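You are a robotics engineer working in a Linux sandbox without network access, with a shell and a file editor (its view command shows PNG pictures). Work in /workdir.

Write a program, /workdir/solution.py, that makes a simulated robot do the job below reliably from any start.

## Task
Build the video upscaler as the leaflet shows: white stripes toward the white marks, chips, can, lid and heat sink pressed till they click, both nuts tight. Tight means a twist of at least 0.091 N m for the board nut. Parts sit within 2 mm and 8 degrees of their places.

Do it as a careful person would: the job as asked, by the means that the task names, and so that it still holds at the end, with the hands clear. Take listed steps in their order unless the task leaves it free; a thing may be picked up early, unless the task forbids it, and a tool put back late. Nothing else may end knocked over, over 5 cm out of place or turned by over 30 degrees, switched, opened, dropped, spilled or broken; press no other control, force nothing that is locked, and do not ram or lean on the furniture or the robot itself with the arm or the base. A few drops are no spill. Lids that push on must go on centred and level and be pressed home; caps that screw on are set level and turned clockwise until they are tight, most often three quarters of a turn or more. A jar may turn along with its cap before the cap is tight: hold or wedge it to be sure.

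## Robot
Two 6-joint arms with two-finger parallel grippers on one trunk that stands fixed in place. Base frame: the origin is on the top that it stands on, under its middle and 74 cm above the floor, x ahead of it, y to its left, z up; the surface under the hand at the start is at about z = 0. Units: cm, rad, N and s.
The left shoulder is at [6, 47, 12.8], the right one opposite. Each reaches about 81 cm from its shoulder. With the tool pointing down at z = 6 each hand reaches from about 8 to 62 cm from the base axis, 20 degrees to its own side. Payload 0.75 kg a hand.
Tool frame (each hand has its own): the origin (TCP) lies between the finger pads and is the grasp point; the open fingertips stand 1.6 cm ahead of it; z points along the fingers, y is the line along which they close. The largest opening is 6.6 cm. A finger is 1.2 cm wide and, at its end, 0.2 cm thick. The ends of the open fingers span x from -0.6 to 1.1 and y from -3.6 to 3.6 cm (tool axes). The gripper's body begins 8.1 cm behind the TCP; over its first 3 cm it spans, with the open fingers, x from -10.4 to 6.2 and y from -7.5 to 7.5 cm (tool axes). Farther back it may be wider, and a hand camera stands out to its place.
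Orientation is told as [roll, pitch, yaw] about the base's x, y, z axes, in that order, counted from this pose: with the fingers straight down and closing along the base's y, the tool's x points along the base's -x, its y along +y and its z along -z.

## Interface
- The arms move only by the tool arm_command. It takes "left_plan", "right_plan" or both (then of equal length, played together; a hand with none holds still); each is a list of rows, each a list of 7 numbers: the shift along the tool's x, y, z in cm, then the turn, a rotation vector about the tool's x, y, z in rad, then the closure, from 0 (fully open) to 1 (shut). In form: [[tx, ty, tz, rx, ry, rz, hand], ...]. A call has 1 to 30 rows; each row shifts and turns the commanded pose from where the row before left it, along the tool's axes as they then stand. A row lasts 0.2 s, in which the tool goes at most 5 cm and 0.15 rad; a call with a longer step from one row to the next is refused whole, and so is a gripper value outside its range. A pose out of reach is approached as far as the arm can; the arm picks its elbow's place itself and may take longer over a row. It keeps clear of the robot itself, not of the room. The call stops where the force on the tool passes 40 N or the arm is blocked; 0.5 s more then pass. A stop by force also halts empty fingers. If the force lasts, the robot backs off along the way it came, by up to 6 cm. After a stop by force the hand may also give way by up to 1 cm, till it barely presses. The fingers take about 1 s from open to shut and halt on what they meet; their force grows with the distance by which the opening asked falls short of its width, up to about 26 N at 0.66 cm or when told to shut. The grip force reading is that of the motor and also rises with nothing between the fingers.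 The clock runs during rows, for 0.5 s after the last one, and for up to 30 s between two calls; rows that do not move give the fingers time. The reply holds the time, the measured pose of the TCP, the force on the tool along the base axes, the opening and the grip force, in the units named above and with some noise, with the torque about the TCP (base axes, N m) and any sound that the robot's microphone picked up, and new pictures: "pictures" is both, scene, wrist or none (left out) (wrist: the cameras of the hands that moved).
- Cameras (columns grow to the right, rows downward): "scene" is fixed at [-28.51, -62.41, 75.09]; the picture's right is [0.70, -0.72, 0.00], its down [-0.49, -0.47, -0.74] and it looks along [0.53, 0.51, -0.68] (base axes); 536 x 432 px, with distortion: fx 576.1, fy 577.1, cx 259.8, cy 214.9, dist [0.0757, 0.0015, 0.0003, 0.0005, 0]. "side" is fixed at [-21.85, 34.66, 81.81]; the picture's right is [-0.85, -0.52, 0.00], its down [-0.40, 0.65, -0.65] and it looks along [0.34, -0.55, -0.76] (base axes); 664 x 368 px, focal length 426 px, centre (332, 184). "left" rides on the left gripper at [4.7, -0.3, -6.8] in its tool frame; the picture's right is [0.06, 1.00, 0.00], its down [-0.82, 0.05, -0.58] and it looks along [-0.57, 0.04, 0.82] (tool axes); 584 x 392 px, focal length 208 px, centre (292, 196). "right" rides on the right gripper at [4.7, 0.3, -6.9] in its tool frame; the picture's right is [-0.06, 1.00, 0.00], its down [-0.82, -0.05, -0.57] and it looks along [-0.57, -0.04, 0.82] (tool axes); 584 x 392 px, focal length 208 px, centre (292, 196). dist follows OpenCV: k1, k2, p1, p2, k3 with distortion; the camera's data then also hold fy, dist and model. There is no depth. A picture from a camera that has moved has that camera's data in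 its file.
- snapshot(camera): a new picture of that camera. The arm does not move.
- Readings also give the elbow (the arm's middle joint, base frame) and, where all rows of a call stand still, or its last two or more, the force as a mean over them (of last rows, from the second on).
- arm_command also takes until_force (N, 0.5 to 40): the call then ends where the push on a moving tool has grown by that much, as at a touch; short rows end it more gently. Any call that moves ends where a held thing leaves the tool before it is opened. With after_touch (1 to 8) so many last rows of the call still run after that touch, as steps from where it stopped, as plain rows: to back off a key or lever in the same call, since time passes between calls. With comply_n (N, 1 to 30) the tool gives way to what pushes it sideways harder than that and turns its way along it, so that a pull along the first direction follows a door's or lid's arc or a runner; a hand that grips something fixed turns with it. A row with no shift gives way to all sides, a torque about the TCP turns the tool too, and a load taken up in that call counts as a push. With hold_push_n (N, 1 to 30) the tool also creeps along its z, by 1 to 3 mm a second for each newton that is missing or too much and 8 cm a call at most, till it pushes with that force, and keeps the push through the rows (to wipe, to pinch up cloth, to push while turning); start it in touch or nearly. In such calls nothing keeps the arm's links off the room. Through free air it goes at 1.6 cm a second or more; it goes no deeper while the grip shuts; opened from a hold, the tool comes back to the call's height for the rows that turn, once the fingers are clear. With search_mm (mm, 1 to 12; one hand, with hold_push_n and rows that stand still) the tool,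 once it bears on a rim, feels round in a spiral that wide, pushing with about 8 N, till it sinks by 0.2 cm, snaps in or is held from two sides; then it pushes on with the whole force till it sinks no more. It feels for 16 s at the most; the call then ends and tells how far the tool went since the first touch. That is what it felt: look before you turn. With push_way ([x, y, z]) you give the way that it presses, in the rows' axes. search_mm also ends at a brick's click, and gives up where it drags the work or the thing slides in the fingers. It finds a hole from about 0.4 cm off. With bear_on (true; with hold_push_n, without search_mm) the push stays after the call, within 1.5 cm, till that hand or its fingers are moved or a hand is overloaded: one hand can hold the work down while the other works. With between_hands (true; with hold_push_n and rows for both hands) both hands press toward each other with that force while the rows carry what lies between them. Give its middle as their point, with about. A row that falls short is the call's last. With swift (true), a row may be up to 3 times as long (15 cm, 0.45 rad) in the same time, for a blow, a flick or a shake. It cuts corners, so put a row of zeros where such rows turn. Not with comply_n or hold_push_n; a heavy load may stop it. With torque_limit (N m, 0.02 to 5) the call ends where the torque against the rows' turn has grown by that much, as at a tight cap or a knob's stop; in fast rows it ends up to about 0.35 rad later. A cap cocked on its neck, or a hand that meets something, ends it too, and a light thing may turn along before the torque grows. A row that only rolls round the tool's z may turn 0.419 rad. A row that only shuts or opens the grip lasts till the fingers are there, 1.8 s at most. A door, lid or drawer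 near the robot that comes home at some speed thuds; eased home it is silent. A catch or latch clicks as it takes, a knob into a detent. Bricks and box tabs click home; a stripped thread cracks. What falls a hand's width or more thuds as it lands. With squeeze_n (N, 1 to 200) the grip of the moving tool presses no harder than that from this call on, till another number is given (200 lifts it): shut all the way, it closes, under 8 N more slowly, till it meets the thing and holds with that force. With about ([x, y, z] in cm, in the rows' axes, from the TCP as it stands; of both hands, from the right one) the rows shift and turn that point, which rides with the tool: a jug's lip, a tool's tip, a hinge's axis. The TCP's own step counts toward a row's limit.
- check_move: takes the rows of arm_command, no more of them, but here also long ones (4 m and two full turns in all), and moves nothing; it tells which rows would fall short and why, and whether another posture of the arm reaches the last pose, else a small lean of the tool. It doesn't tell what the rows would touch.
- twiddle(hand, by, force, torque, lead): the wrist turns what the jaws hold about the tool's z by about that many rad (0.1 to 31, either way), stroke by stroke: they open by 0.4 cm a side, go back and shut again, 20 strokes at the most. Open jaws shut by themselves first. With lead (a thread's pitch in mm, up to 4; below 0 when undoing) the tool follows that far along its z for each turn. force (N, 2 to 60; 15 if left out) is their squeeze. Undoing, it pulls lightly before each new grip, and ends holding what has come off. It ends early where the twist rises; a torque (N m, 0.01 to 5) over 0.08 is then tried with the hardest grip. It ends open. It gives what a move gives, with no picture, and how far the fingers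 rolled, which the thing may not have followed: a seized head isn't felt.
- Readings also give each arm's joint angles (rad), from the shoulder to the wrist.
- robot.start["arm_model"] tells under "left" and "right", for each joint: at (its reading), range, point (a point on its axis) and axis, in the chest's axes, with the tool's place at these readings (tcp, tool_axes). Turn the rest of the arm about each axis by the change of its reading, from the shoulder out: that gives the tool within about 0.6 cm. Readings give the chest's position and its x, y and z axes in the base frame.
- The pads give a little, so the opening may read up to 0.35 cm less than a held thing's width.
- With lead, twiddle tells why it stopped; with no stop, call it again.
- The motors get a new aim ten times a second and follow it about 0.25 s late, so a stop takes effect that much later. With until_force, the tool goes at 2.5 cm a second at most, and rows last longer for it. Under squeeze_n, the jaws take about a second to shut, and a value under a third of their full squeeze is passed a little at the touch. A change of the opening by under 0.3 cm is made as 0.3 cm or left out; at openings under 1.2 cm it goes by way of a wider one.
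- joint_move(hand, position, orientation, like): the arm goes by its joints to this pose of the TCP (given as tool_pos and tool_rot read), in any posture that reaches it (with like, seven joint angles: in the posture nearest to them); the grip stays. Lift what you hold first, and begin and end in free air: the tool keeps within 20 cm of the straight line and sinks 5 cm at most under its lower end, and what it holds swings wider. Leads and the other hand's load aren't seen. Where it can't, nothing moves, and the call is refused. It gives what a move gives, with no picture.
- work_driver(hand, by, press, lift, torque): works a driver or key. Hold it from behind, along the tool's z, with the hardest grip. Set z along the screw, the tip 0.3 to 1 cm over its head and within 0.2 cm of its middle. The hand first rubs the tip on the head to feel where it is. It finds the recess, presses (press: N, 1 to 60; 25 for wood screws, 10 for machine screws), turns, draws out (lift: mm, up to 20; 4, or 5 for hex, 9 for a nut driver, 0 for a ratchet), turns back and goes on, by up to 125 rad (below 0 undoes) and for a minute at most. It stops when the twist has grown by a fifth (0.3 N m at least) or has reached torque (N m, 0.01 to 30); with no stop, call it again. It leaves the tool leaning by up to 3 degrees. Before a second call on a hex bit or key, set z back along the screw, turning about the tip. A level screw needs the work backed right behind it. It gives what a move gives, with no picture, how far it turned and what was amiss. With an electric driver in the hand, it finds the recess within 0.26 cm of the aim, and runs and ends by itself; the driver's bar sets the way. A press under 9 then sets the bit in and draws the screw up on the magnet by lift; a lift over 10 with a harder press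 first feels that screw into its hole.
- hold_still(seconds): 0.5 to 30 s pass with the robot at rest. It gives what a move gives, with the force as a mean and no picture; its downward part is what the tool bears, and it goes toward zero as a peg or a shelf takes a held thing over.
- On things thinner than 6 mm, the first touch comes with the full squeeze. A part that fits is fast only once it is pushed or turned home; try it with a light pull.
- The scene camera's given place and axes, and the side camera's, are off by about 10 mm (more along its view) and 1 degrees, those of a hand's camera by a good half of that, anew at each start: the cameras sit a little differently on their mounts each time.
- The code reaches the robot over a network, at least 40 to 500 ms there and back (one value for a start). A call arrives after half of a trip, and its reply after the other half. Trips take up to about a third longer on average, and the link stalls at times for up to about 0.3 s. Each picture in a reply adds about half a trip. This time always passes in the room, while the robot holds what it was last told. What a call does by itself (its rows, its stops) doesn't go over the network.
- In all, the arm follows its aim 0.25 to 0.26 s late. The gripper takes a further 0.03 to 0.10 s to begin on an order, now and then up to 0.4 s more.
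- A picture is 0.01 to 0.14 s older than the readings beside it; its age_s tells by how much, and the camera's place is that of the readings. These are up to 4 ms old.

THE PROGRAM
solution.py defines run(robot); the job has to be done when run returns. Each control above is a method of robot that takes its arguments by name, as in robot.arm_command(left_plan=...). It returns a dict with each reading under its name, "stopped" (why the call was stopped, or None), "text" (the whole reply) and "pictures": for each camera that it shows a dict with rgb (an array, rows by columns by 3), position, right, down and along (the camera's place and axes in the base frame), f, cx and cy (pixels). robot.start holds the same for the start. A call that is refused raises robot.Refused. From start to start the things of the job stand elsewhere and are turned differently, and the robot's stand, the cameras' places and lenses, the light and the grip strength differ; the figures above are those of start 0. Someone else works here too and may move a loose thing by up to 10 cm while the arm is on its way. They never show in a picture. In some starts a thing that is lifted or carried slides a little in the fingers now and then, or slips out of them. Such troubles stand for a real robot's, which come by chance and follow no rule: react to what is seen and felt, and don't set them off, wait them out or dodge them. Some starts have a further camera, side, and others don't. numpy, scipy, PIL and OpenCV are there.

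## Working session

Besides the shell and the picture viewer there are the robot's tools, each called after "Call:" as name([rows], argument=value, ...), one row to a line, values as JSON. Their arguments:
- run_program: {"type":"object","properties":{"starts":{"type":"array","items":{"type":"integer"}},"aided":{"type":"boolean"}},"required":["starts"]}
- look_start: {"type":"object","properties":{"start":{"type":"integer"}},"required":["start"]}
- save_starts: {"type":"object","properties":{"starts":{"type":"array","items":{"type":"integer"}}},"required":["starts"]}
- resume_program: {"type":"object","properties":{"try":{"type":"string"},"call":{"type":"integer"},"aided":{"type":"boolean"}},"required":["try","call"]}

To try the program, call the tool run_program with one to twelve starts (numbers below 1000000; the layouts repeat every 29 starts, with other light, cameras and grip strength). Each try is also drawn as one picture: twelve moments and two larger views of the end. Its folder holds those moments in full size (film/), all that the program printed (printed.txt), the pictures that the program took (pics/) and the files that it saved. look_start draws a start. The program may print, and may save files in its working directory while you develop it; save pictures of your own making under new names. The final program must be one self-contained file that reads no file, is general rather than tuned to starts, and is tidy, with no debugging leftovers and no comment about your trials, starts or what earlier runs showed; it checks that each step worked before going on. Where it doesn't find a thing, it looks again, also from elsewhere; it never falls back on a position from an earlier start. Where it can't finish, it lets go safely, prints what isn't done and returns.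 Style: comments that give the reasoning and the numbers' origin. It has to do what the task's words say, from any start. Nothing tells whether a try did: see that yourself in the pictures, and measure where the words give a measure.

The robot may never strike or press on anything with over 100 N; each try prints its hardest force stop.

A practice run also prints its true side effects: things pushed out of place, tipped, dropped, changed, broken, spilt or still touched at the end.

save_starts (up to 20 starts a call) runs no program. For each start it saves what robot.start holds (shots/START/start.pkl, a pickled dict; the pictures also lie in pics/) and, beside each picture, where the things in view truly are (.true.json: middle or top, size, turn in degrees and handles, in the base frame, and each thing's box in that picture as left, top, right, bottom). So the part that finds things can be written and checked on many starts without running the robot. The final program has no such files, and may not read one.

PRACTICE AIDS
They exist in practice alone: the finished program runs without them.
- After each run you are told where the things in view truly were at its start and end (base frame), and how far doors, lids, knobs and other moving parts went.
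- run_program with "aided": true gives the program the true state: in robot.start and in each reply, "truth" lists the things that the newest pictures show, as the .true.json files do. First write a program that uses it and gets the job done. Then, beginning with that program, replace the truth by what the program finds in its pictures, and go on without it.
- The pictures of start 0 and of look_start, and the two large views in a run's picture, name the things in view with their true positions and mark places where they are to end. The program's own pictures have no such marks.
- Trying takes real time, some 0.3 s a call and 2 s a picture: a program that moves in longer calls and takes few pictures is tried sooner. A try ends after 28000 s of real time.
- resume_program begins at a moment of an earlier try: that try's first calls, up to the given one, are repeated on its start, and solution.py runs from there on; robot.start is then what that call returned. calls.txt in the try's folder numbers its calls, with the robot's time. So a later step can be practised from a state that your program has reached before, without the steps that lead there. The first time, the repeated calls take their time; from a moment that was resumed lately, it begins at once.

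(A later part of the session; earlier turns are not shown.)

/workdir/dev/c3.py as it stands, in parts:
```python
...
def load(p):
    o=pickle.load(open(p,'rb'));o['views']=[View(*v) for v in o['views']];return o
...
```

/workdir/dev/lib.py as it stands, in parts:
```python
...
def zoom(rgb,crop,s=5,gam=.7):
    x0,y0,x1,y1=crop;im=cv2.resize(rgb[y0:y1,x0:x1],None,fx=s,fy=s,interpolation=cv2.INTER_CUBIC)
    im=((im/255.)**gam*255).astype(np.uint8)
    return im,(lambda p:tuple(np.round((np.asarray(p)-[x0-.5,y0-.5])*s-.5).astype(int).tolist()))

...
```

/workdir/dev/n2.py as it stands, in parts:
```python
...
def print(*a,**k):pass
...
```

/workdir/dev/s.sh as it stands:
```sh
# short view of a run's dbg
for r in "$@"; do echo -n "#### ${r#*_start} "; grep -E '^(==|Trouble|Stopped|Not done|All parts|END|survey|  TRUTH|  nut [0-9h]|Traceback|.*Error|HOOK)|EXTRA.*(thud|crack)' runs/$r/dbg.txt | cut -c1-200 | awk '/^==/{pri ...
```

Call:
run_program(starts=[160,146,147,148,149,150,151,152,153,155,156,157], aided=true)

```text
start 160: the program ran to its end; ended at 1773 s after 1082 calls; force stops 0; side effects: none; picture: runs/035_start160/film.png
truly, at the start (base frame, cm): upscaler board middle [13.9, 4.3, 1.7], turned -94.0 degrees; output board middle [7.2, -27.6, 1.1], turned -94.0 degrees; long scaler chip middle [17.0, -17.1, 1.2], turned -94.0 degrees; frame store chip middle [12.5, -15.7, 1.2], turned -94.0 degrees; frame store chip middle [7.9, -15.4, 1.2], turned -94.0 degrees; clock can middle [3.5, -14.9, 1.3], turned -94.0 degrees; shield lid middle [3.9, -20.9, 0.8], turned -94.0 degrees; heat sink middle [9.5, -21.3, 1.5], turned -94.0 degrees; board nut middle [16.7, -24.1, 1.0], turned -94.0 degrees; board nut middle [16.3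, -29.2, 1.0], turned -94.0 degrees; leaflet middle [35.8, 4.5, 13.3], turned -93.0 degrees; chip tray middle [10.0, -21.6, 0.7], turned -94.0 degrees
truly, at the end (base frame, cm): upscaler board middle [14.7, 4.4, 1.7], turned -94.0 degrees; output board middle [14.3, -2.3, 2.9], turned -94.0 degrees; long scaler chip middle [19.1, 9.1, 1.9], turned -94.0 degrees; frame store chip middle [15.1, 10.6, 1.9], turned -94.0 degrees; frame store chip middle [11.2, 10.8, 1.9], turned -93.0 degrees; clock can middle [10.6, 5.1, 2.0], turned -94.0 degrees; shield lid middle [14.6, 4.6, 2.0], turned -94.0 degrees; heat sink middle [18.8, 2.7, 2.9], turned -93.0 degrees; board nut middle [18.7, -2.7, 3.0], turned -100.0 degrees; board nut middle [9.9, -2.1, 3.0], turned -101.0 degrees; chip tray middle [10.1, -21.5, 0.7], turned -94.0 degrees; leaflet middle [35.8, 4.5, 13.3], turned -93.0 degrees

start 146: the program ran to its end; ended at 1482 s after 1155 calls; force stops 0; side effects: none; picture: runs/035_start146/film.png
truly, at the start (base frame, cm): upscaler board middle [17.3, 3.8, 1.7], turned -73.0 degrees; output board middle [10.4, -31.8, 1.1], turned -96.0 degrees; long scaler chip middle [20.4, -21.6, 1.2], turned -96.0 degrees; frame store chip middle [16.0, -20.1, 1.2], turned -96.0 degrees; frame store chip middle [11.4, -19.7, 1.2], turned -96.0 degrees; clock can middle [7.0, -19.0, 1.3], turned -96.0 degrees; shield lid middle [7.2, -25.1, 0.8], turned -96.0 degrees; heat sink middle [12.8, -25.6, 1.5], turned -96.0 degrees; board nut middle [20.0, -28.5, 1.0], turned -96.0 degrees; board nut middle [19.4, -33.7, 1.0], turned -96.0 degrees; chip tray middle [13.4, -25.9, 0.7], turned -96.0 degrees; leaflet middle [42.0, 0.0, 13.3], turned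 -94.0 degrees
truly, at the end (base frame, cm): upscaler board middle [17.4, 3.8, 1.7], turned -74.0 degrees; output board middle [19.2, -2.7, 2.9], turned -74.0 degrees; long scaler chip middle [19.8, 9.7, 1.9], turned -74.0 degrees; frame store chip middle [15.7, 9.7, 1.9], turned -74.0 degrees; frame store chip middle [11.8, 8.6, 1.9], turned -74.0 degrees; clock can middle [13.2, 3.0, 2.0], turned -74.0 degrees; shield lid middle [17.1, 3.9, 1.8], turned -74.0 degrees; heat sink middle [21.8, 3.6, 2.9], turned -74.0 degrees; board nut middle [23.5, -1.5, 3.0], turned -77.0 degrees; board nut middle [15.0, -4.0, 3.0], turned -80.0 degrees; chip tray middle [13.4, -25.6, 0.7], turned -96.0 degrees; leaflet middle [42.0, 0.0, 13.3], turned -94.0 degrees

start 147: the program ran to its end; ended at 1317 s after 1010 calls; force stops 0; side effects: none; picture: runs/035_start147/film.png
truly, at the start (base frame, cm): upscaler board middle [18.4, -0.2, 1.7], turned -75.0 degrees; output board middle [10.6, -31.2, 1.1], turned -90.0 degrees; long scaler chip middle [19.6, -20.0, 1.2], turned -90.0 degrees; frame store chip middle [15.0, -19.0, 1.2], turned -90.0 degrees; frame store chip middle [10.4, -19.0, 1.2], turned -90.0 degrees; clock can middle [6.0, -18.8, 1.3], turned -90.0 degrees; shield lid middle [6.8, -24.8, 0.8], turned -90.0 degrees; heat sink middle [12.4, -24.8, 1.5], turned -90.0 degrees; board nut middle [19.8, -27.0, 1.0], turned -90.0 degrees; board nut middle [19.8, -32.2, 1.0], turned -90.0 degrees; chip tray middle [13.0, -25.0, 0.7], turned -90.0 degrees; leaflet middle [39.7, -2.8, 13.3], turned -90.0 degrees
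truly, at the end (base frame, cm): upscaler board middle [18.3, 0.1, 1.7], turned -74.0 degrees; output board middle [20.0, -6.4, 2.9], turned -74.0 degrees; long scaler chip middle [20.8, 5.9, 1.9], turned -74.0 degrees; frame store chip middle [16.6, 6.0, 1.9], turned -74.0 degrees; frame store chip middle [12.8, 5.0, 1.9], turned -74.0 degrees; clock can middle [14.1, -0.7, 2.0], turned -75.0 degrees; shield lid middle [18.0, 0.2, 1.8], turned -74.0 degrees; heat sink middle [22.7, -0.2, 2.9], turned -74.0 degrees; board nut middle [24.4, -5.3, 3.0], turned -78.0 degrees; board nut middle [15.9, -7.7, 3.0], turned -79.0 degrees; chip tray middle [13.2, -25.0, 0.7], turned -90.0 degrees; leaflet middle [39.7, -2.8, 13.3], turned -90.0 degrees

start 148: the program ran to its end; ended at 1375 s after 973 calls; force stops 0; side effects: none; picture: runs/035_start148/film.png
truly, at the start (base frame, cm): upscaler board middle [18.8, 2.0, 1.7], turned -87.0 degrees; output board middle [12.8, -31.6, 1.1], turned -89.0 degrees; long scaler chip middle [21.6, -20.2, 1.2], turned -89.0 degrees; frame store chip middle [17.0, -19.3, 1.2], turned -89.0 degrees; frame store chip middle [12.4, -19.4, 1.2], turned -89.0 degrees; clock can middle [8.0, -19.2, 1.3], turned -89.0 degrees; shield lid middle [8.9, -25.2, 0.8], turned -89.0 degrees; heat sink middle [14.5, -25.1, 1.5], turned -89.0 degrees; board nut middle [21.9, -27.2, 1.0], turned -89.0 degrees; board nut middle [22.0, -32.4, 1.0], turned -89.0 degrees; chip tray middle [15.1, -25.3, 0.7], turned -89.0 degrees
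truly, at the end (base frame, cm): upscaler board middle [18.4, 0.3, 1.7], turned -88.0 degrees; output board middle [18.6, -6.4, 2.9], turned -88.0 degrees; long scaler chip middle [22.2, 5.5, 1.9], turned -88.0 degrees; frame store chip middle [18.2, 6.5, 1.9], turned -88.0 degrees; frame store chip middle [14.2, 6.4, 1.9], turned -88.0 degrees; clock can middle [14.2, 0.6, 2.0], turned -88.0 degrees; shield lid middle [18.2, 0.5, 1.8], turned -88.0 degrees; heat sink middle [22.6, -0.9, 2.9], turned -88.0 degrees; board nut middle [23.0, -6.3, 3.0], turned -91.0 degrees; board nut middle [14.2, -6.6, 3.0], turned -93.0 degrees; chip tray middle [15.2, -25.3, 0.7], turned -89.0 degrees; leaflet middle [41.7, -1.9, 13.3], turned -91.0 degrees

start 149: the program ran to its end; ended at 1377 s after 968 calls; force stops 0; side effects: none; picture: runs/035_start149/film.png
truly, at the start (base frame, cm): upscaler board middle [15.8, 0.1, 1.7], turned -96.0 degrees; output board middle [11.4, -31.4, 1.1], turned -87.0 degrees; long scaler chip middle [19.9, -19.8, 1.2], turned -87.0 degrees; frame store chip middle [15.3, -19.0, 1.2], turned -87.0 degrees; frame store chip middle [10.7, -19.2, 1.2], turned -87.0 degrees; clock can middle [6.3, -19.2, 1.3], turned -87.0 degrees; shield lid middle [7.4, -25.2, 0.8], turned -87.0 degrees; heat sink middle [13.0, -24.9, 1.5], turned -87.0 degrees; board nut middle [20.4, -26.8, 1.0], turned -87.0 degrees; board nut middle [20.7, -32.0, 1.0], turned -87.0 degrees; chip tray middle [13.6, -25.1, 0.7], turned -87.0 degrees
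truly, at the end (base frame, cm): upscaler board middle [16.0, 0.3, 1.7], turned -95.0 degrees; output board middle [15.3, -6.4, 2.9], turned -95.0 degrees; long scaler chip middle [20.4, 4.9, 1.9], turned -95.0 degrees; frame store chip middle [16.5, 6.5, 1.9], turned -95.0 degrees; frame store chip middle [12.5, 6.8, 1.9], turned -95.0 degrees; clock can middle [11.8, 1.0, 2.0], turned -95.0 degrees; shield lid middle [15.8, 0.5, 1.8], turned -95.0 degrees; heat sink middle [20.0, -1.5, 2.9], turned -94.0 degrees; board nut middle [19.7, -6.9, 3.0], turned -99.0 degrees; board nut middle [11.0, -6.1, 3.0], turned -116.0 degrees; chip tray middle [13.6, -25.1, 0.7], turned -87.0 degrees; leaflet middle [40.9, 0.2, 13.3], turned -93.0 degrees

start 150: the program ran to its end; ended at 1510 s after 1103 calls; force stops 0; side effects: none; picture: runs/035_start150/film.png
truly, at the start (base frame, cm): upscaler board middle [17.1, 1.5, 1.7], turned -91.0 degrees; output board middle [9.5, -30.8, 1.1], turned -84.0 degrees; long scaler chip middle [17.3, -18.8, 1.2], turned -84.0 degrees; frame store chip middle [12.6, -18.3, 1.2], turned -84.0 degrees; frame store chip middle [8.1, -18.7, 1.2], turned -84.0 degrees; clock can middle [3.7, -19.0, 1.3], turned -84.0 degrees; shield lid middle [5.1, -24.9, 0.8], turned -84.0 degrees; heat sink middle [10.6, -24.3, 1.5], turned -84.0 degrees; board nut middle [18.2, -25.8, 1.0], turned -84.0 degrees; board nut middle [18.7, -30.9, 1.0], turned -84.0 degrees; chip tray middle [11.2, -24.4, 0.7], turned -84.0 degrees; leaflet middle [42.7, -4.5, 13.3], turned -97.0 degrees
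truly, at the end (base frame, cm): upscaler board middle [17.1, 1.4, 1.7], turned -90.0 degrees; output board middle [17.1, -5.3, 2.9], turned -90.0 degrees; long scaler chip middle [21.1, 6.4, 1.9], turned -90.0 degrees; frame store chip middle [17.1, 7.6, 1.9], turned -90.0 degrees; frame store chip middle [13.1, 7.6, 1.9], turned -90.0 degrees; clock can middle [12.9, 1.8, 2.0], turned -90.0 degrees; shield lid middle [16.9, 1.6, 1.8], turned -90.0 degrees; heat sink middle [21.3, 0.0, 2.9], turned -90.0 degrees; board nut middle [21.5, -5.4, 3.0], turned -107.0 degrees; board nut middle [12.7, -5.4, 3.0], turned -115.0 degrees; chip tray middle [11.3, -24.3, 0.7], turned -84.0 degrees; leaflet middle [42.7, -4.5, 13.3], turned -97.0 degrees

start 151: the program ran to its end; ended at 1433 s after 1179 calls; force stops 0; side effects: none; picture: runs/035_start151/film.png
truly, at the start (base frame, cm): upscaler board middle [16.9, -0.3, 1.7], turned -90.0 degrees; output board middle [11.7, -31.5, 1.1], turned -99.0 degrees; long scaler chip middle [22.3, -21.8, 1.2], turned -99.0 degrees; frame store chip middle [17.9, -20.1, 1.2], turned -99.0 degrees; frame store chip middle [13.3, -19.5, 1.2], turned -99.0 degrees; clock can middle [9.0, -18.6, 1.3], turned -99.0 degrees; shield lid middle [8.9, -24.7, 0.8], turned -99.0 degrees; heat sink middle [14.4, -25.5, 1.5], turned -99.0 degrees; board nut middle [21.4, -28.8, 1.0], turned -99.0 degrees; board nut middle [20.6, -33.9, 1.0], turned -99.0 degrees; chip tray middle [15.0, -25.8, 0.7], turned -99.0 degrees
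truly, at the end (base frame, cm): upscaler board middle [16.7, -0.6, 1.7], turned -90.0 degrees; output board middle [16.6, -7.3, 2.9], turned -91.0 degrees; long scaler chip middle [20.8, 4.4, 1.9], turned -91.0 degrees; frame store chip middle [16.8, 5.6, 1.9], turned -91.0 degrees; frame store chip middle [12.8, 5.7, 1.9], turned -91.0 degrees; clock can middle [12.5, -0.1, 2.0], turned -91.0 degrees; shield lid middle [16.6, -0.4, 2.0], turned -90.0 degrees; heat sink middle [20.9, -2.0, 2.9], turned -90.0 degrees; board nut middle [21.1, -7.4, 3.0], turned -103.0 degrees; board nut middle [12.3, -7.3, 3.0], turned -111.0 degrees; chip tray middle [15.0, -25.7, 0.7], turned -99.0 degrees; leaflet middle [40.2, 1.6, 13.3], turned -88.0 degrees

start 152: the program ran to its end; ended at 1230 s after 926 calls; force stops 0; side effects: none; picture: runs/035_start152/film.png
truly, at the start (base frame, cm): upscaler board middle [18.9, -1.3, 1.7], turned -95.0 degrees; output board middle [13.0, -31.3, 1.1], turned -87.0 degrees; long scaler chip middle [21.4, -19.6, 1.2], turned -87.0 degrees; frame store chip middle [16.7, -18.9, 1.2], turned -87.0 degrees; frame store chip middle [12.1, -19.1, 1.2], turned -87.0 degrees; clock can middle [7.7, -19.2, 1.3], turned -87.0 degrees; shield lid middle [8.9, -25.1, 0.8], turned -87.0 degrees; heat sink middle [14.5, -24.8, 1.5], turned -87.0 degrees; board nut middle [22.0, -26.6, 1.0], turned -87.0 degrees; board nut middle [22.3, -31.8, 1.0], turned -87.0 degrees; chip tray middle [15.1, -25.0, 0.7], turned -87.0 degrees
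truly, at the end (base frame, cm): upscaler board middle [19.1, -1.0, 1.7], turned -94.0 degrees; output board middle [18.6, -7.7, 2.9], turned -94.0 degrees; long scaler chip middle [23.4, 3.8, 1.9], turned -94.0 degrees; frame store chip middle [19.5, 5.2, 1.9], turned -94.0 degrees; frame store chip middle [15.5, 5.5, 1.9], turned -94.0 degrees; clock can middle [14.9, -0.3, 2.0], turned -94.0 degrees; shield lid middle [18.9, -0.7, 1.8], turned -94.0 degrees; heat sink middle [23.2, -2.6, 2.9], turned -94.0 degrees; board nut middle [23.0, -8.0, 3.0], turned -93.0 degrees; board nut middle [14.2, -7.4, 3.0], turned -100.0 degrees; chip tray middle [15.1, -25.0, 0.7], turned -87.0 degrees; leaflet middle [42.2, 1.1, 13.3], turned -90.0 degrees

start 153: the program ran to its end; ended at 1260 s after 1019 calls; force stops 0; side effects: none; picture: runs/035_start153/film.png
truly, at the start (base frame, cm): upscaler board middle [18.5, 0.6, 1.7], turned -78.0 degrees; output board middle [10.8, -31.9, 1.1], turned -93.0 degrees; long scaler chip middle [20.4, -21.2, 1.2], turned -93.0 degrees; frame store chip middle [15.9, -19.9, 1.2], turned -93.0 degrees; frame store chip middle [11.3, -19.7, 1.2], turned -93.0 degrees; clock can middle [6.9, -19.3, 1.3], turned -93.0 degrees; shield lid middle [7.4, -25.3, 0.8], turned -93.0 degrees; heat sink middle [13.0, -25.6, 1.5], turned -93.0 degrees; board nut middle [20.2, -28.2, 1.0], turned -93.0 degrees; board nut middle [20.0, -33.4, 1.0], turned -93.0 degrees; chip tray middle [13.5, -25.8, 0.7], turned -93.0 degrees; leaflet middle [42.8, -1.1, 13.3], turned -102.0 degrees
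truly, at the end (base frame, cm): upscaler board middle [18.5, 0.6, 1.7], turned -78.0 degrees; output board middle [20.0, -6.0, 2.9], turned -78.0 degrees; long scaler chip middle [21.3, 6.3, 1.9], turned -77.0 degrees; frame store chip middle [13.3, 5.8, 1.9], turned -78.0 degrees; frame store chip middle [17.2, 6.6, 1.9], turned -78.0 degrees; clock can middle [14.3, 0.1, 2.0], turned -77.0 degrees; shield lid middle [18.3, 0.7, 1.8], turned -78.0 degrees; heat sink middle [22.9, 0.1, 2.9], turned -77.0 degrees; board nut middle [15.7, -7.0, 3.0], turned -82.0 degrees; board nut middle [24.3, -5.1, 3.0], turned -88.0 degrees; chip tray middle [13.6, -25.8, 0.7], turned -93.0 degrees; leaflet middle [42.8, -1.1, 13.3], turned -102.0 degrees

start 155: the program ran to its end; ended at 1206 s after 945 calls; force stops 0; side effects: none; picture: runs/035_start155/film.png
truly, at the start (base frame, cm): upscaler board middle [15.2, -1.0, 1.7], turned -98.0 degrees; output board middle [9.9, -31.8, 1.1], turned -92.0 degrees; long scaler chip middle [19.3, -21.0, 1.2], turned -92.0 degrees; frame store chip middle [14.8, -19.8, 1.2], turned -92.0 degrees; frame store chip middle [10.2, -19.6, 1.2], turned -92.0 degrees; clock can middle [5.8, -19.2, 1.3], turned -92.0 degrees; shield lid middle [6.3, -25.2, 0.8], turned -92.0 degrees; heat sink middle [11.9, -25.4, 1.5], turned -92.0 degrees; board nut middle [19.2, -28.0, 1.0], turned -92.0 degrees; board nut middle [19.0, -33.1, 1.0], turned -92.0 degrees; leaflet middle [42.3, -2.1, 13.3], turned -88.0 degrees; chip tray middle [12.5, -25.7, 0.7], turned -92.0 degrees
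truly, at the end (base frame, cm): upscaler board middle [17.9, 0.0, 1.7], turned -94.0 degrees; output board middle [17.3, -6.7, 2.9], turned -95.0 degrees; long scaler chip middle [22.2, 4.7, 1.9], turned -95.0 degrees; frame store chip middle [18.3, 6.2, 1.9], turned -95.0 degrees; frame store chip middle [14.3, 6.5, 1.9], turned -95.0 degrees; clock can middle [13.7, 0.7, 2.0], turned -94.0 degrees; shield lid middle [17.7, 0.2, 1.8], turned -94.0 degrees; heat sink middle [21.9, -1.7, 2.9], turned -94.0 degrees; board nut middle [21.7, -7.1, 3.0], turned -102.0 degrees; board nut middle [12.9, -6.4, 3.0], turned -94.0 degrees; chip tray middle [12.6, -25.6, 0.7], turned -93.0 degrees; leaflet middle [42.3, -2.1, 13.3], turned -88.0 degrees

start 156: the program ran to its end; ended at 1792 s after 956 calls; force stops 0; side effects: none; picture: runs/035_start156/film.png
truly, at the start (base frame, cm): upscaler board middle [16.3, 3.7, 1.7], turned -84.0 degrees; output board middle [8.1, -31.1, 1.1], turned -88.0 degrees; long scaler chip middle [16.7, -19.6, 1.2], turned -88.0 degrees; frame store chip middle [12.1, -18.8, 1.2], turned -88.0 degrees; frame store chip middle [7.5, -18.9, 1.2], turned -88.0 degrees; clock can middle [3.1, -18.9, 1.3], turned -88.0 degrees; shield lid middle [4.1, -24.9, 0.8], turned -88.0 degrees; heat sink middle [9.7, -24.7, 1.5], turned -88.0 degrees; board nut middle [17.2, -26.6, 1.0], turned -88.0 degrees; board nut middle [17.3, -31.8, 1.0], turned -88.0 degrees; chip tray middle [10.3, -24.8, 0.7], turned -88.0 degrees
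truly, at the end (base frame, cm): upscaler board middle [18.6, 0.1, 1.7], turned -82.0 degrees; output board middle [8.1, -31.1, 1.1], turned -88.0 degrees; long scaler chip middle [21.8, 5.6, 1.9], turned -82.0 degrees; frame store chip middle [17.7, 6.3, 1.9], turned -82.0 degrees; frame store chip middle [13.7, 5.7, 1.9], turned -82.0 degrees; clock can middle [4.2, -18.8, 1.0], turned -89.0 degrees; shield lid middle [4.1, -24.8, 0.8], turned -88.0 degrees; heat sink middle [9.7, -24.6, 1.5], turned -88.0 degrees; board nut middle [17.2, -26.6, 1.0], turned -88.0 degrees; board nut middle [17.4, -31.8, 1.0], turned -88.0 degrees; chip tray middle [10.3, -24.8, 0.7], turned -88.0 degrees; leaflet middle [41.2, 1.8, 13.3], turned -77.0 degrees

start 157: the program ran to its end; ended at 1904 s after 1502 calls; force stops 0; side effects: none; picture: runs/035_start157/film.png
truly, at the start (base frame, cm): upscaler board middle [16.6, 5.4, 1.7], turned -77.0 degrees; output board middle [9.8, -31.2, 1.1], turned -94.0 degrees; long scaler chip middle [19.6, -20.7, 1.2], turned -94.0 degrees; frame store chip middle [15.0, -19.4, 1.2], turned -94.0 degrees; frame store chip middle [10.5, -19.1, 1.2], turned -94.0 degrees; clock can middle [6.1, -18.5, 1.3], turned -94.0 degrees; shield lid middle [6.4, -24.6, 0.8], turned -94.0 degrees; heat sink middle [12.0, -25.0, 1.5], turned -94.0 degrees; board nut middle [19.2, -27.7, 1.0], turned -94.0 degrees; board nut middle [18.9, -32.9, 1.0], turned -94.0 degrees; chip tray middle [12.6, -25.2, 0.7], turned -94.0 degrees
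truly, at the end (base frame, cm): upscaler board middle [16.8, 5.0, 1.7], turned -78.0 degrees; output board middle [18.2, -1.6, 2.9], turned -78.0 degrees; long scaler chip middle [19.7, 10.7, 1.9], turned -78.0 degrees; frame store chip middle [15.5, 11.1, 1.9], turned -78.0 degrees; frame store chip middle [11.6, 10.2, 1.9], turned -78.0 degrees; clock can middle [12.6, 4.5, 2.0], turned -78.0 degrees; shield lid middle [16.6, 5.2, 1.8], turned -78.0 degrees; heat sink middle [21.2, 4.5, 2.9], turned -77.0 degrees; board nut middle [14.0, -2.6, 3.0], turned -101.0 degrees; board nut middle [22.6, -0.7, 3.0], turned -84.0 degrees; chip tray middle [12.8, -24.9, 0.7], turned -94.0 degrees; leaflet middle [40.5, 1.8, 13.3], turned -88.0 degrees
```

```bash
cd /workdir; sh dev/s.sh $(ls runs | grep ^035) | grep -v TRUTH | cut -c1-250; for s in 160 151; do awk '/^== shield/,/^== heat/' runs/035_start$s/dbg.txt | cut -c1-500 | tail -n +6; done
```

```text
#### 146 (7 0.11 0.75) lo fr fr cl sh he Trouble: the heat sink has slid in the fingers
Trouble: the heat sink has slid in the fingers
ou bo [n16 z4.421 h-0.01 t0.13] bo [n16 z4.438 h-0.05 t0.135] OK END 1481.6
#### 147 (6 0.14 0.77) lo fr fr cl sh he ou bo Trouble: the board nut has slid in the fingers
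[n16 z4.38 h0.02 t0.127] bo [n16 z4.258 h-0.01 t0.13] OK END 1316.6
#### 148 (7 0.15 0.68) lo fr fr cl sh he ou bo [n16 z4.404 h-0.01 t0.133] bo [n16 z4.281 h-0.01 t0.13] OK END 1375.3
#### 149 (7 0.17 0.69) lo fr fr cl sh he ou bo [n16 z4.41 h-0.01 t0.135] bo [n16 z4.342 h0.02 t0.131] OK END 1376.7
#### 150 (7 0.18 0.82) lo Trouble: the long scaler chip has slid in the fingers
fr fr cl sh Trouble: the shield lid has slid in the fingers
he ou bo [n16 z4.226 h-0.03 t0.131] bo [n16 z4.372 h-0.03 t0.153] OK END 1509.4
#### 151 (7 0.16 0.73) lo fr Trouble: the frame store chip has slid in the fingers
fr Trouble: the frame store chip has slid in the fingers
Trouble: the frame store chip has slid in the fingers
cl sh Trouble: the shield lid has slid in the fingers
he ou bo [n16 z4.304 h-0.04 t0.136] bo [n16 z4.433 h0.0 t0.148] OK END 1433.4
#### 152 (7 0.18 0.82) lo fr fr cl sh he ou bo [n16 z4.325 h-0.01 t0.126] bo [n16 z4.37 h-0.0 t0.148] OK END 1230.2
#### 153 (6 0.18 0.64) lo fr fr cl sh he ou bo [n16 z4.367 h-0.02 t0.128] bo [n16 z4.383 h-0.02 t0.131] OK END 1260.1
#### 155 (7 0.17 0.75) lo fr fr cl sh he ou bo [n16 z4.27 h-0.02 t0.155] bo [n16 z4.455 h-0.02 t0.124] OK END 1206.1
#### 156 (7 0.24 0.66) lo fr fr cl Trouble: the clock can has slid in the fingers
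Trouble: the clock can is not to be seen
Trouble: it found no way there; nothing moved
Trouble: it found no way there; nothing moved
Trouble: the clock can is not to be seen
Trouble: a pose is out of reach
Trouble: the clock can is not to be seen
Trouble: a pose is out of reach
Stopped: 8 tries have failed
Not done: clock can, shield lid, heat sink, output board, board nut, board nut
END 1791.6
#### 157 (7 0.14 0.65) lo Trouble: the long scaler chip has slid in the fingers
fr Trouble: the frame store chip has slid in the fingers
Trouble: the frame store chip has slid in the fingers
fr cl sh he Trouble: the heat sink has slid in the fingers
Trouble: the heat sink has slid in the fingers
ou bo [n16 z4.313 h0.02 t0.131] bo Trouble: the board nut is not in the fingers
[n16 z4.364 h0.0 t0.128] OK END 1903.6
#### 160 (7 0.17 0.79) lo fr fr cl sh he ou bo [n16 z4.312 h0.01 t0.152] bo Trouble: the board nut has slid in the fingers
[n16 z4.422 h-0.01 t0.128] OK END 1772.3
  down 11  (5 22 134|2) (2 5 119|1) (0 3 105|2) (-1 6 100|2) (-1 -3 91|2) (-3 0 76|2) (-5 -6 55|2) (-7 -9 42|2) (1 -7 29|2) (5 3 22|1) (2 1 11|3) (2 4 -7|3) [ 0. -6. -4.]
 pick z 1.22 closing [0.031 0.024 0.001] held [0.064 0.02  0.076 0.003 0.    0.   ] 0.87 2.92
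  board 41 [-0.001 -0.011 -0.007 -0.001 -0.001  0.001]
  in hand [0.001 0.002 0.001] 0.85 2.92
  down 17  (16 -4 188|1) (10 11 184|2) (10 9 176|2) (-3 -9 146|-0) (-11 0 143|1) (-12 -1 131|2) (-10 6 122|1) (0 2 105|2) (0 -1 97|2) (1 -1 85|2) (2 -3 72|1) (1 -3 55|2) (2 -1 47|2) (0 -5 26|2) (4 -1 23|4) (4 1 22|6) (4 2 21|7) (4 2 20|14) [-1. -3. -2.]
   EXTRA 676.0 snap None
  board 49 [-0.019  0.015 -0.013 -0.001 -0.001 -0.   ]
  down 11  (-2 12 131|1) (-7 2 109|1) (-8 -5 94|2) (-4 1 83|2) (-3 -2 75|2) (-1 -2 66|2) (6 -5 54|2) (6 -9 25|2) (7 -6 22|6) (7 -6 22|8) (8 -5 22|10) (8 -5 22|10) [ 2. -1.  3.]
  feel 0.2
  press -6 22|15) (5 -5 21|17) (5 -5 20|19) (4 -5 21|21) (4 -4 21|28) (4 -3 21|30) (4 -3 21|30) (4 -2 21|33) 0.21 [-1.54 -9.42 33.13] 0
== heat sink 720.9
  down 12  (2 -3 136|2) (1 -7 111|2) (-2 -1 105|2) (-4 9 97|3) (-3 -3 86|0) (-5 -7 80|1) (-4 -7 57|1) (-4 -6 49|3) (-5 -1 38|1) (10 1 27|2) (8 3 13|3) (5 0 9|2) (3 6 -5|2) [ 1. -1. -0.]
 pick z 1.22 closing [ 0.019  0.048 -0.004] held [ 0.11   0.014  0.077 -0.004  0.001 -0.001] 0.87 2.93
  board 38 [ 0.005  0.     0.03  -0.003  0.001  0.   ]
  in hand [ 0.133 -0.003 -0.   ] 0.75 2.93
Trouble: the shield lid has slid in the fingers
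  TRUTH 629.4 [('upscal', [16.9, -0.3, 1.7], -90.0, 0), ('shield', [16.6, -0.5, 3.4], -90.0, 1)]
  down 14  (4 -28 200|1) (4 -42 156|1) (-1 -23 140|1) (-3 -7 123|0) (-6 6 121|2) (-2 19 120|2) (3 27 108|2) (4 12 98|1) (3 14 90|2) (2 4 68|2) (3 3 57|3) (0 1 47|2) (-1 -8 34|2) (-1 -5 26|7) (0 -3 21|16) [-13.   4.   0.]
  reset [-0.033  0.016  0.028 -0.    -0.002 -0.001] None
 cand shield lid 1.06 [  9.  -24.1] -98 | 0.88 [  9.  -24.2] -98 | 0.72 [  8.  -22.9] -98 | 0.72 [  9.3 -22.1] -98 | 0.66 [  8. -23.] -98
 recog 0.71 -74 0.77 [  8.965 -24.099   1.2  ] -98.0
 recog 0.78 -63 0.82 [  8.979 -24.079   1.2  ] -98.4
 recog 0.80 -63 0.82 [  8.975 -24.097   1.237] -98.4
  down 11  (-7 -13 143|2) (-4 -8 127|2) (-4 3 116|3) (3 0 105|2) (8 1 89|2) (7 3 81|3) (8 3 65|2) (7 6 56|2) (3 2 43|2) (-14 4 26|2) (-14 4 10|3) (-7 6 -2|2) [ 2. -1. -2.]
 pick z 1.24 closing [-0.009  0.014  0.002] held [0.034 0.011 0.043 0.    0.004 0.   ] 0.85 2.93
  board 38 [ 0.006  0.017 -0.006 -0.003 -0.     0.   ]
  in hand [0.001 0.001 0.   ] 0.84 2.93
  down 17  (-15 -28 163|0) (-15 9 162|1) (4 3 150|1) (4 10 146|2) (5 2 132|1) (6 2 119|2) (6 2 117|2) (4 -2 106|2) (4 -7 97|2) (6 -6 80|2) (4 -4 67|2) (3 -2 58|2) (4 1 49|1) (4 0 39|2) (3 1 21|3) (2 1 20|7) (2 1 19|9) (2 2 19|12) [-6.  2.  3.]
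   EXTRA 714.5 snap None
  board 44 [ 0.009 -0.006  0.01  -0.004  0.001 -0.   ]
  down 11  (-9 -7 143|2) (-5 -8 121|0) (2 0 98|0) (7 -3 90|2) (6 -6 66|2) (5 -3 53|2) (0 0 40|2) (2 6 34|3) (2 8 27|3) (1 4 17|8) (1 4 17|11) (1 4 17|15) [-1.  2.  2.]
  feel 0.13
  press |12) (2 3 18|16) (2 3 18|17) (2 3 18|22) (2 3 18|24) (2 3 18|26) (2 4 18|30) (2 4 19|31) (2 5 19|35) 0.19 [-0.5  -3.6  34.85] 0
== heat sink 748.8
```

```bash
cd /workdir && awk '/^== clock/,0' runs/035_start156/dbg.txt | cut -c1-330 | head -70
```

```text
== clock can 402.1
 cand clock can 1.09 [  1.4 -18.7] -81 | 1.00 [  1.5 -18.7] -90 | 0.85 [ 17.6 -14.1] -175 | 0.68 [ 14.9 -18. ] -90 | 0.64 [ 10.5 -18.5] -90
 recog 0.80 -81 0.83 [  1.408 -18.622   1.7  ] -87.1
 recog 0.77 -75 0.87 [  1.384 -18.601   1.7  ] -87.8
 recog 0.76 -74 0.87 [  1.384 -18.617   1.735] -87.7
  down 10  (-4 -23 121|2) (8 -8 112|2) (12 -7 99|1) (-6 -8 76|1) (-5 -10 65|2) (-5 -4 60|2) (1 -4 42|2) (1 2 29|2) (1 11 14|2) (1 9 9|2) (2 10 -1|2) [-1. -2. -2.]
 pick z 1.73 closing [-0.002  0.104 -0.009] held [ 0.116 -0.019  0.042 -0.003 -0.003 -0.001] 0.73 1.17
  board 30 [-0.001 -0.015 -0.022 -0.003  0.002 -0.   ]
  in hand [ 0.073 -0.    -0.   ] 0.68 1.17
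Trouble: the clock can has slid in the fingers
  TRUTH 459.8 [('upscal', [18.6, 0.1, 1.7], -82.0, 0), ('clock ', [14.3, -0.3, 3.2], -82.0, 0)]
  down 12  (2 -22 183|2) (0 -31 144|1) (0 -23 129|1) (0 6 125|2) (-1 11 121|1) (-3 15 110|2) (-3 11 102|2) (-3 3 83|2) (-3 4 75|1) (-2 1 58|2) (7 -2 50|2) (7 -1 43|8) (7 0 43|12) [-12.  -1.   4.]
  reset [-0.008  0.03   0.018  0.002  0.    -0.   ] None
 cand clock can 0.68 [ 10.5 -18.4] -90 | 0.67 [ 10.5 -18.3] -90 | 0.67 [ 15. -18.] -81 | 0.64 [ 10.5 -19.1] -90 | 0.63 [ 15.  -18.2] -81
 recog 0.72 -0 0.41 [ 10.418 -18.224   1.7  ] -88.5
 recog 0.70 -1 0.47 [ 14.955 -18.      1.7  ] -85.7
 cand clock can 0.85 [ 17.6 -14.1] -175 | 0.81 [ 17.7 -14.1] -175 | 0.69 [ 14.9 -17.9] -90 | 0.68 [ 10.5 -18.2] -90 | 0.67 [ 10.4 -18.3] -90
 recog 0.50 -17 0.42 [ 17.819 -13.497   1.7  ] 176.7
 recog 0.70 1 0.58 [ 15.014 -18.14    1.7  ] -85.4
 recog 0.71 0 0.36 [ 10.484 -18.15    1.7  ] -89.7
 recog 0.70 1 0.40 [  5.892 -18.476   1.7  ] -84.5
 cand clock can 0.90 [ 13.9 -14.4] -115 | 0.88 [  9.5 -14.8] -64 | 0.86 [ 17.8 -14.2] -175 | 0.70 [  3.3 -25.8] -175 | 0.69 [  6.1 -19.3] -90
 recog 0.45 2 0.75 [ 15.587 -13.946   1.7  ] -92.9
 recog 0.45 1 0.84 [  8.068 -14.261   1.7  ] -83.1
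 recog 0.61 -22 0.43 [ 17.847 -13.539   1.7  ] 176.5
 recog 0.60 2 0.48 [  2.282 -25.928   1.7  ] -6.5
 recog 0.69 -0 0.72 [  5.719 -18.512   1.7  ] -88.4
Trouble: the clock can is not to be seen
  TRUTH 675.8 [('upscal', [18.6, 0.1, 1.7], -82.0, 0), ('clock ', [4.2, -18.8, 1.0], -89.0, 90)]
  reset [ 0.022  0.111  0.005  0.005  0.    -0.   ] None
 cand clock can 0.68 [ 14.9 -18. ] -90 | 0.66 [ 10.5 -18.4] -90 | 0.65 [ 10.5 -18.2] -90 | 0.65 [  6.1 -19.3] -90 | 0.64 [ 15.  -18.2] -81
 recog 0.69 1 0.48 [ 15.069 -18.152   1.7  ] -85.3
 recog 0.70 -1 0.43 [ 10.301 -18.192   1.7  ] -84.9
 cand clock can 0.68 [ 15.  -17.9] -90 | 0.66 [  5.8 -18.6] -90 | 0.65 [ 10.5 -18.8] -90 | 0.65 [  5.9 -19.1] -90 | 0.65 [ 10.5 -18.2] -90
 recog 0.70 1 0.62 [ 15.023 -17.822   1.7  ] -89.4
 recog 0.70 1 0.54 [  5.878 -18.464   1.7  ] -86.9
 recog 0.70 -1 0.39 [ 10.449 -18.429   1.7  ] -87.5
 recog 0.66 -0 0.50 [ 15.084 -20.573   1.7  ] 92.2
 cand clock can 0.90 [  1.8 -15. ] -64 | 0.85 [  4.7 -31. ] -167 | 0.72 [  3.3 -23.4] -175 | 0.71 [  3.3 -25.9] -175 | 0.70 [ 14.9 -18. ] -90
  SHORT [  0.447 -12.134   6.9  ] [-1.914  0.127 -0.496 -0.004  0.001  0.044]
Trouble: it found no way there; nothing moved
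  TRUTH 854.3 [('upscal', [18.6, 0.1, 1.7], -82.0, 0), ('clock ', [4.2, -18.8, 1.0], -89.0, 90)]
  reset [-0.05   0.031  0.029  0.002  0.002 -0.   ] None
 cand clock can 0.85 [ 17.6 -14.1] -175 | 0.67 [ 10.5 -18.4] -90 | 0.66 [ 15. -18.] -90 | 0.66 [ 10.5 -18.2] -90 | 0.63 [ 15.  -18.2] -81
 recog 0.52 -20 0.59 [ 17.779 -13.548   1.7  ] 177.7
 recog 0.70 -1 0.49 [ 10.446 -18.293   1.7  ] -87.8
 cand clock can 0.68 [ 10.4 -18.3] -90 | 0.68 [ 14.9 -18.1] -90 | 0.67 [ 14.9 -18. ] -81 | 0.67 [ 10.5 -18.3] -90 | 0.66 [ 14.6 -18.1] -90
 recog 0.72 -1 0.35 [ 10.462 -18.22    1.7  ] -89.5
 recog 0.69 2 0.55 [ 15.026 -18.076   1.7  ] -85.0
 recog 0.70 1 0.50 [  5.911 -18.535   1.7  ] -86.5
 recog 0.66 0 0.56 [ 15.116 -20.519   1.7  ] 94.3
 cand clock can 0.87 [  1.9 -15. ] -64 | 0.71 [  3.3 -23.3] -175 | 0.70 [  3.4 -25.8] -175 | 0.70 [  6.1 -19.3] -90 | 0.68 [  6.4 -18.9] -90
  SHORT [  0.468 -12.115   6.9  ] [-2.29  -0.146 -0.602  0.     0.001  0.052]
Trouble: it found no way there; nothing moved
  TRUTH 1034.1 [('upscal', [18.6, 0.1, 1.7], -82.0, 0), ('clock ', [4.2, -18.8, 1.0], -89.0, 90)]
  reset [-0.051  0.042  0.031  0.002  0.003  0.   ] None
 cand clock can 0.85 [ 17.7 -14.2] -175 | 0.80 [ 19.  -23.1] -81 | 0.67 [ 14.9 -18. ] -90 | 0.65 [ 10.5 -18.4] -90 | 0.64 [ 10.5 -18.3] -90
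 recog 0.50 -20 0.55 [ 17.851 -13.548   1.7  ] 174.0
 recog 0.52 -2 0.89 [ 18.465 -22.008   1.7  ] 90.2
 cand clock can 0.84 [ 17.6 -14.1] -175 | 0.68 [ 15. -18.] -90 | 0.65 [  5.8 -18.6] -90 | 0.65 [ 14.9 -18.2] -90 | 0.65 [ 10.5 -18.3] -90
 recog 0.52 -19 0.51 [ 17.823 -13.526   1.7  ] 175.4
 recog 0.71 2 0.53 [ 15.029 -18.095   1.7  ] -84.8
 recog 0.70 1 0.44 [  5.752 -18.427   1.7  ] -87.2
 recog 0.72 -1 0.43 [ 10.443 -18.094   1.7  ] -87.6
 cand clock can 0.90 [  9.4 -14.8] -64 | 0.89 [  2.9 -15. ] -64 | 0.86 [  6.1 -30.9] -175 | 0.71 [  3.3 -23.3] -175 | 0.71 [  6.1 -19.3] -90
 recog 0.47 1 0.78 [  7.876 -14.318   1.7  ] -82.4
  SHORT [  1.514 -12.15    6.9  ] [-1.35   0.218 -0.106 -0.006  0.001 -0.003]
  reset [ 0.032  0.08  -0.004  0.003 -0.001 -0.   ] None
  SHORT [  1.514 -12.15    6.9  ] [-1.383  0.129 -0.11  -0.009  0.003 -0.001]
 recog 0.48 2 0.87 [  1.014 -14.67    1.7  ] -85.1
```

```bash
cd /workdir && cat > dev/c9.py <<'E'
exec(open('dev/lib.py').read());exec(open('src/e_job.py').read())
LOG,board,_,off,mount=pickle.load(open('runs/035_start156/log.pkl','rb'))
L=[l for l in LOG if l['tag']=='clock can']
ims=[]
for l in L[7:18]:
    print(l['t'],l['tool'][:3,3],l['gap'],[(u['centre'],u['yaw'],u['tilt']) for u in l['truth'] if 'can' in u['name']])
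for l in [L[7],L[8],L[9],L[10]]:
    ims.append(zoom(l['rgb'],(232,120,352,230),4)[0])
l=[l for l in L[11:] if l['tool'][2,3]<8 and l['tool'][0,3]<7][0]
ims.append(cv2.resize(l['rgb'],(480,440)));ims.append(cv2.resize(L[13]['rgb'],(480,440)))
cv2.imwrite('/tmp/a.png',np.vstack([np.hstack(ims[:3]),np.hstack(ims[3:])])[...,::-1])
E
python3 dev/c9.py; grep -B6 -A3 ' 676.0 s' runs/035_start160/calls.txt; grep -B6 -A3 ' 714.5 s' runs/035_start151/calls.txt;  grep -A28 ' 459.8 s' runs/035_start156/calls.txt | tr '\n' ' '; cat dev/sl2.py
```

```text
435.0 [  1.305 -18.613   5.248] 2.91 [([3.1, -18.9, 1.3], -88.0, 0)]
451.6 [  1.499 -18.497   2.844] 1.17 [([3.2, -18.9, 1.3], -90.0, 1)]
458.4 [12.214  0.348  4.951] 1.17 [([14.3, -0.2, 3.3], -82.0, 0)]
459.8 [12.224  0.329  4.921] 1.17 [([14.3, -0.3, 3.2], -82.0, 0)]
492.2 [16.926  1.946 14.855] 6.57 [([4.2, -18.8, 1.0], -89.0, 90)]
495.8 [14.094 -6.865 14.468] 6.57 [([4.2, -18.8, 1.0], -89.0, 90)]
499.5 [ 12.965 -14.837  14.521] 6.57 [([4.2, -18.8, 1.0], -89.0, 90)]
502.9 [ 12.98  -21.745  14.678] 6.57 [([4.2, -18.8, 1.0], -89.0, 90)]
506.3 [ 12.997 -28.831  14.696] 6.57 [([4.2, -18.8, 1.0], -89.0, 90)]
510.3 [ 23.899 -35.053  14.604] 6.57 [([4.2, -18.8, 1.0], -89.0, 90)]
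517.6 [ 10.444 -15.373   6.951] 2.88 [([4.2, -18.8, 1.0], -89.0, 90)]
418 667.4 s arm_command
419 668.6 s arm_command
420 669.7 s arm_command
421 670.9 s arm_command
422 672.5 s arm_command
423 674.7 s arm_command
424 676.0 s arm_command
425 678.4 s arm_command
426 680.2 s arm_command
427 681.4 s arm_command
601 708.2 s arm_command
602 709.0 s arm_command
603 709.8 s arm_command
604 710.6 s arm_command
605 711.7 s arm_command
606 713.5 s arm_command
607 714.5 s arm_command
608 716.3 s arm_command
609 717.6 s arm_command
610 718.4 s arm_command
290 459.8 s arm_command 291 461.1 s arm_command 292 464.4 s arm_command 293 465.6 s arm_command 294 466.6 s arm_command 295 467.8 s arm_command 296 468.9 s arm_command 297 470.0 s arm_command 298 471.1 s arm_command 299 472.2 s arm_command 300 473.3 s arm_command 301 474.4 s arm_command 302 475.5 s arm_command 303 476.6 s arm_command 304 477.7 s arm_command 305 479.2 s arm_command 306 480.9 s arm_command 307 482.2 s arm_command 308 484.7 s arm_command 309 485.9 s joint_move 310 488.8 s arm_command 311 491.1 s arm_command 312 492.2 s arm_command 313 494.7 s arm_command 314 495.8 s arm_command 315 498.4 s arm_command 316 499.5 s arm_command 317 501.8 s arm_command 318 502.9 s arm_command # real slides: what the picture said, and the true drop of the part against the tool
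exec(open('dev/lib.py').read())
import sys,re
for f in sorted(sum((glob.glob('runs/%s*/dbg.txt'%p) for p in sys.argv[1:]),[])):
    T=open(f).read().split('\n');LOG=None
    for i,l in enumerate(T):
        if 'has slid in the fingers' in l:
            if LOG is None: LOG=pickle.load(open(f[:-7]+'log.pkl','rb'))[0]
            t=float(T[i+1].split()[1]);pk=[x for x in T[:i] if x.startswith(' pick')][-1]
            L=[x for x in LOG if t-25<x['t']<=t+.01 and x['gap']<[k for k in KINDS if k.name==x['tag']][0].width+.1 and x['gap']>.9]
            out=[]
            for x in L:
                u=min((u for u in x['truth'] if u['name']==x['tag']),key=lambda u:np.linalg.norm(np.array(u['centre'])-x['tool'][:3,3]),default=None)
                if u: out.append('t%.0f z%.2f tilt%d g%.2f'%(x['t'],carry(inverse(x['tool']),u['centre'])[2],u['tilt'],x['gap']))
            print(f[5:17],l[13:19],T[i-1][9:40],'heldz',pk.split('held [')[1].split()[2],'|',' ; '.join(out[:1]+out[-1:]))
```

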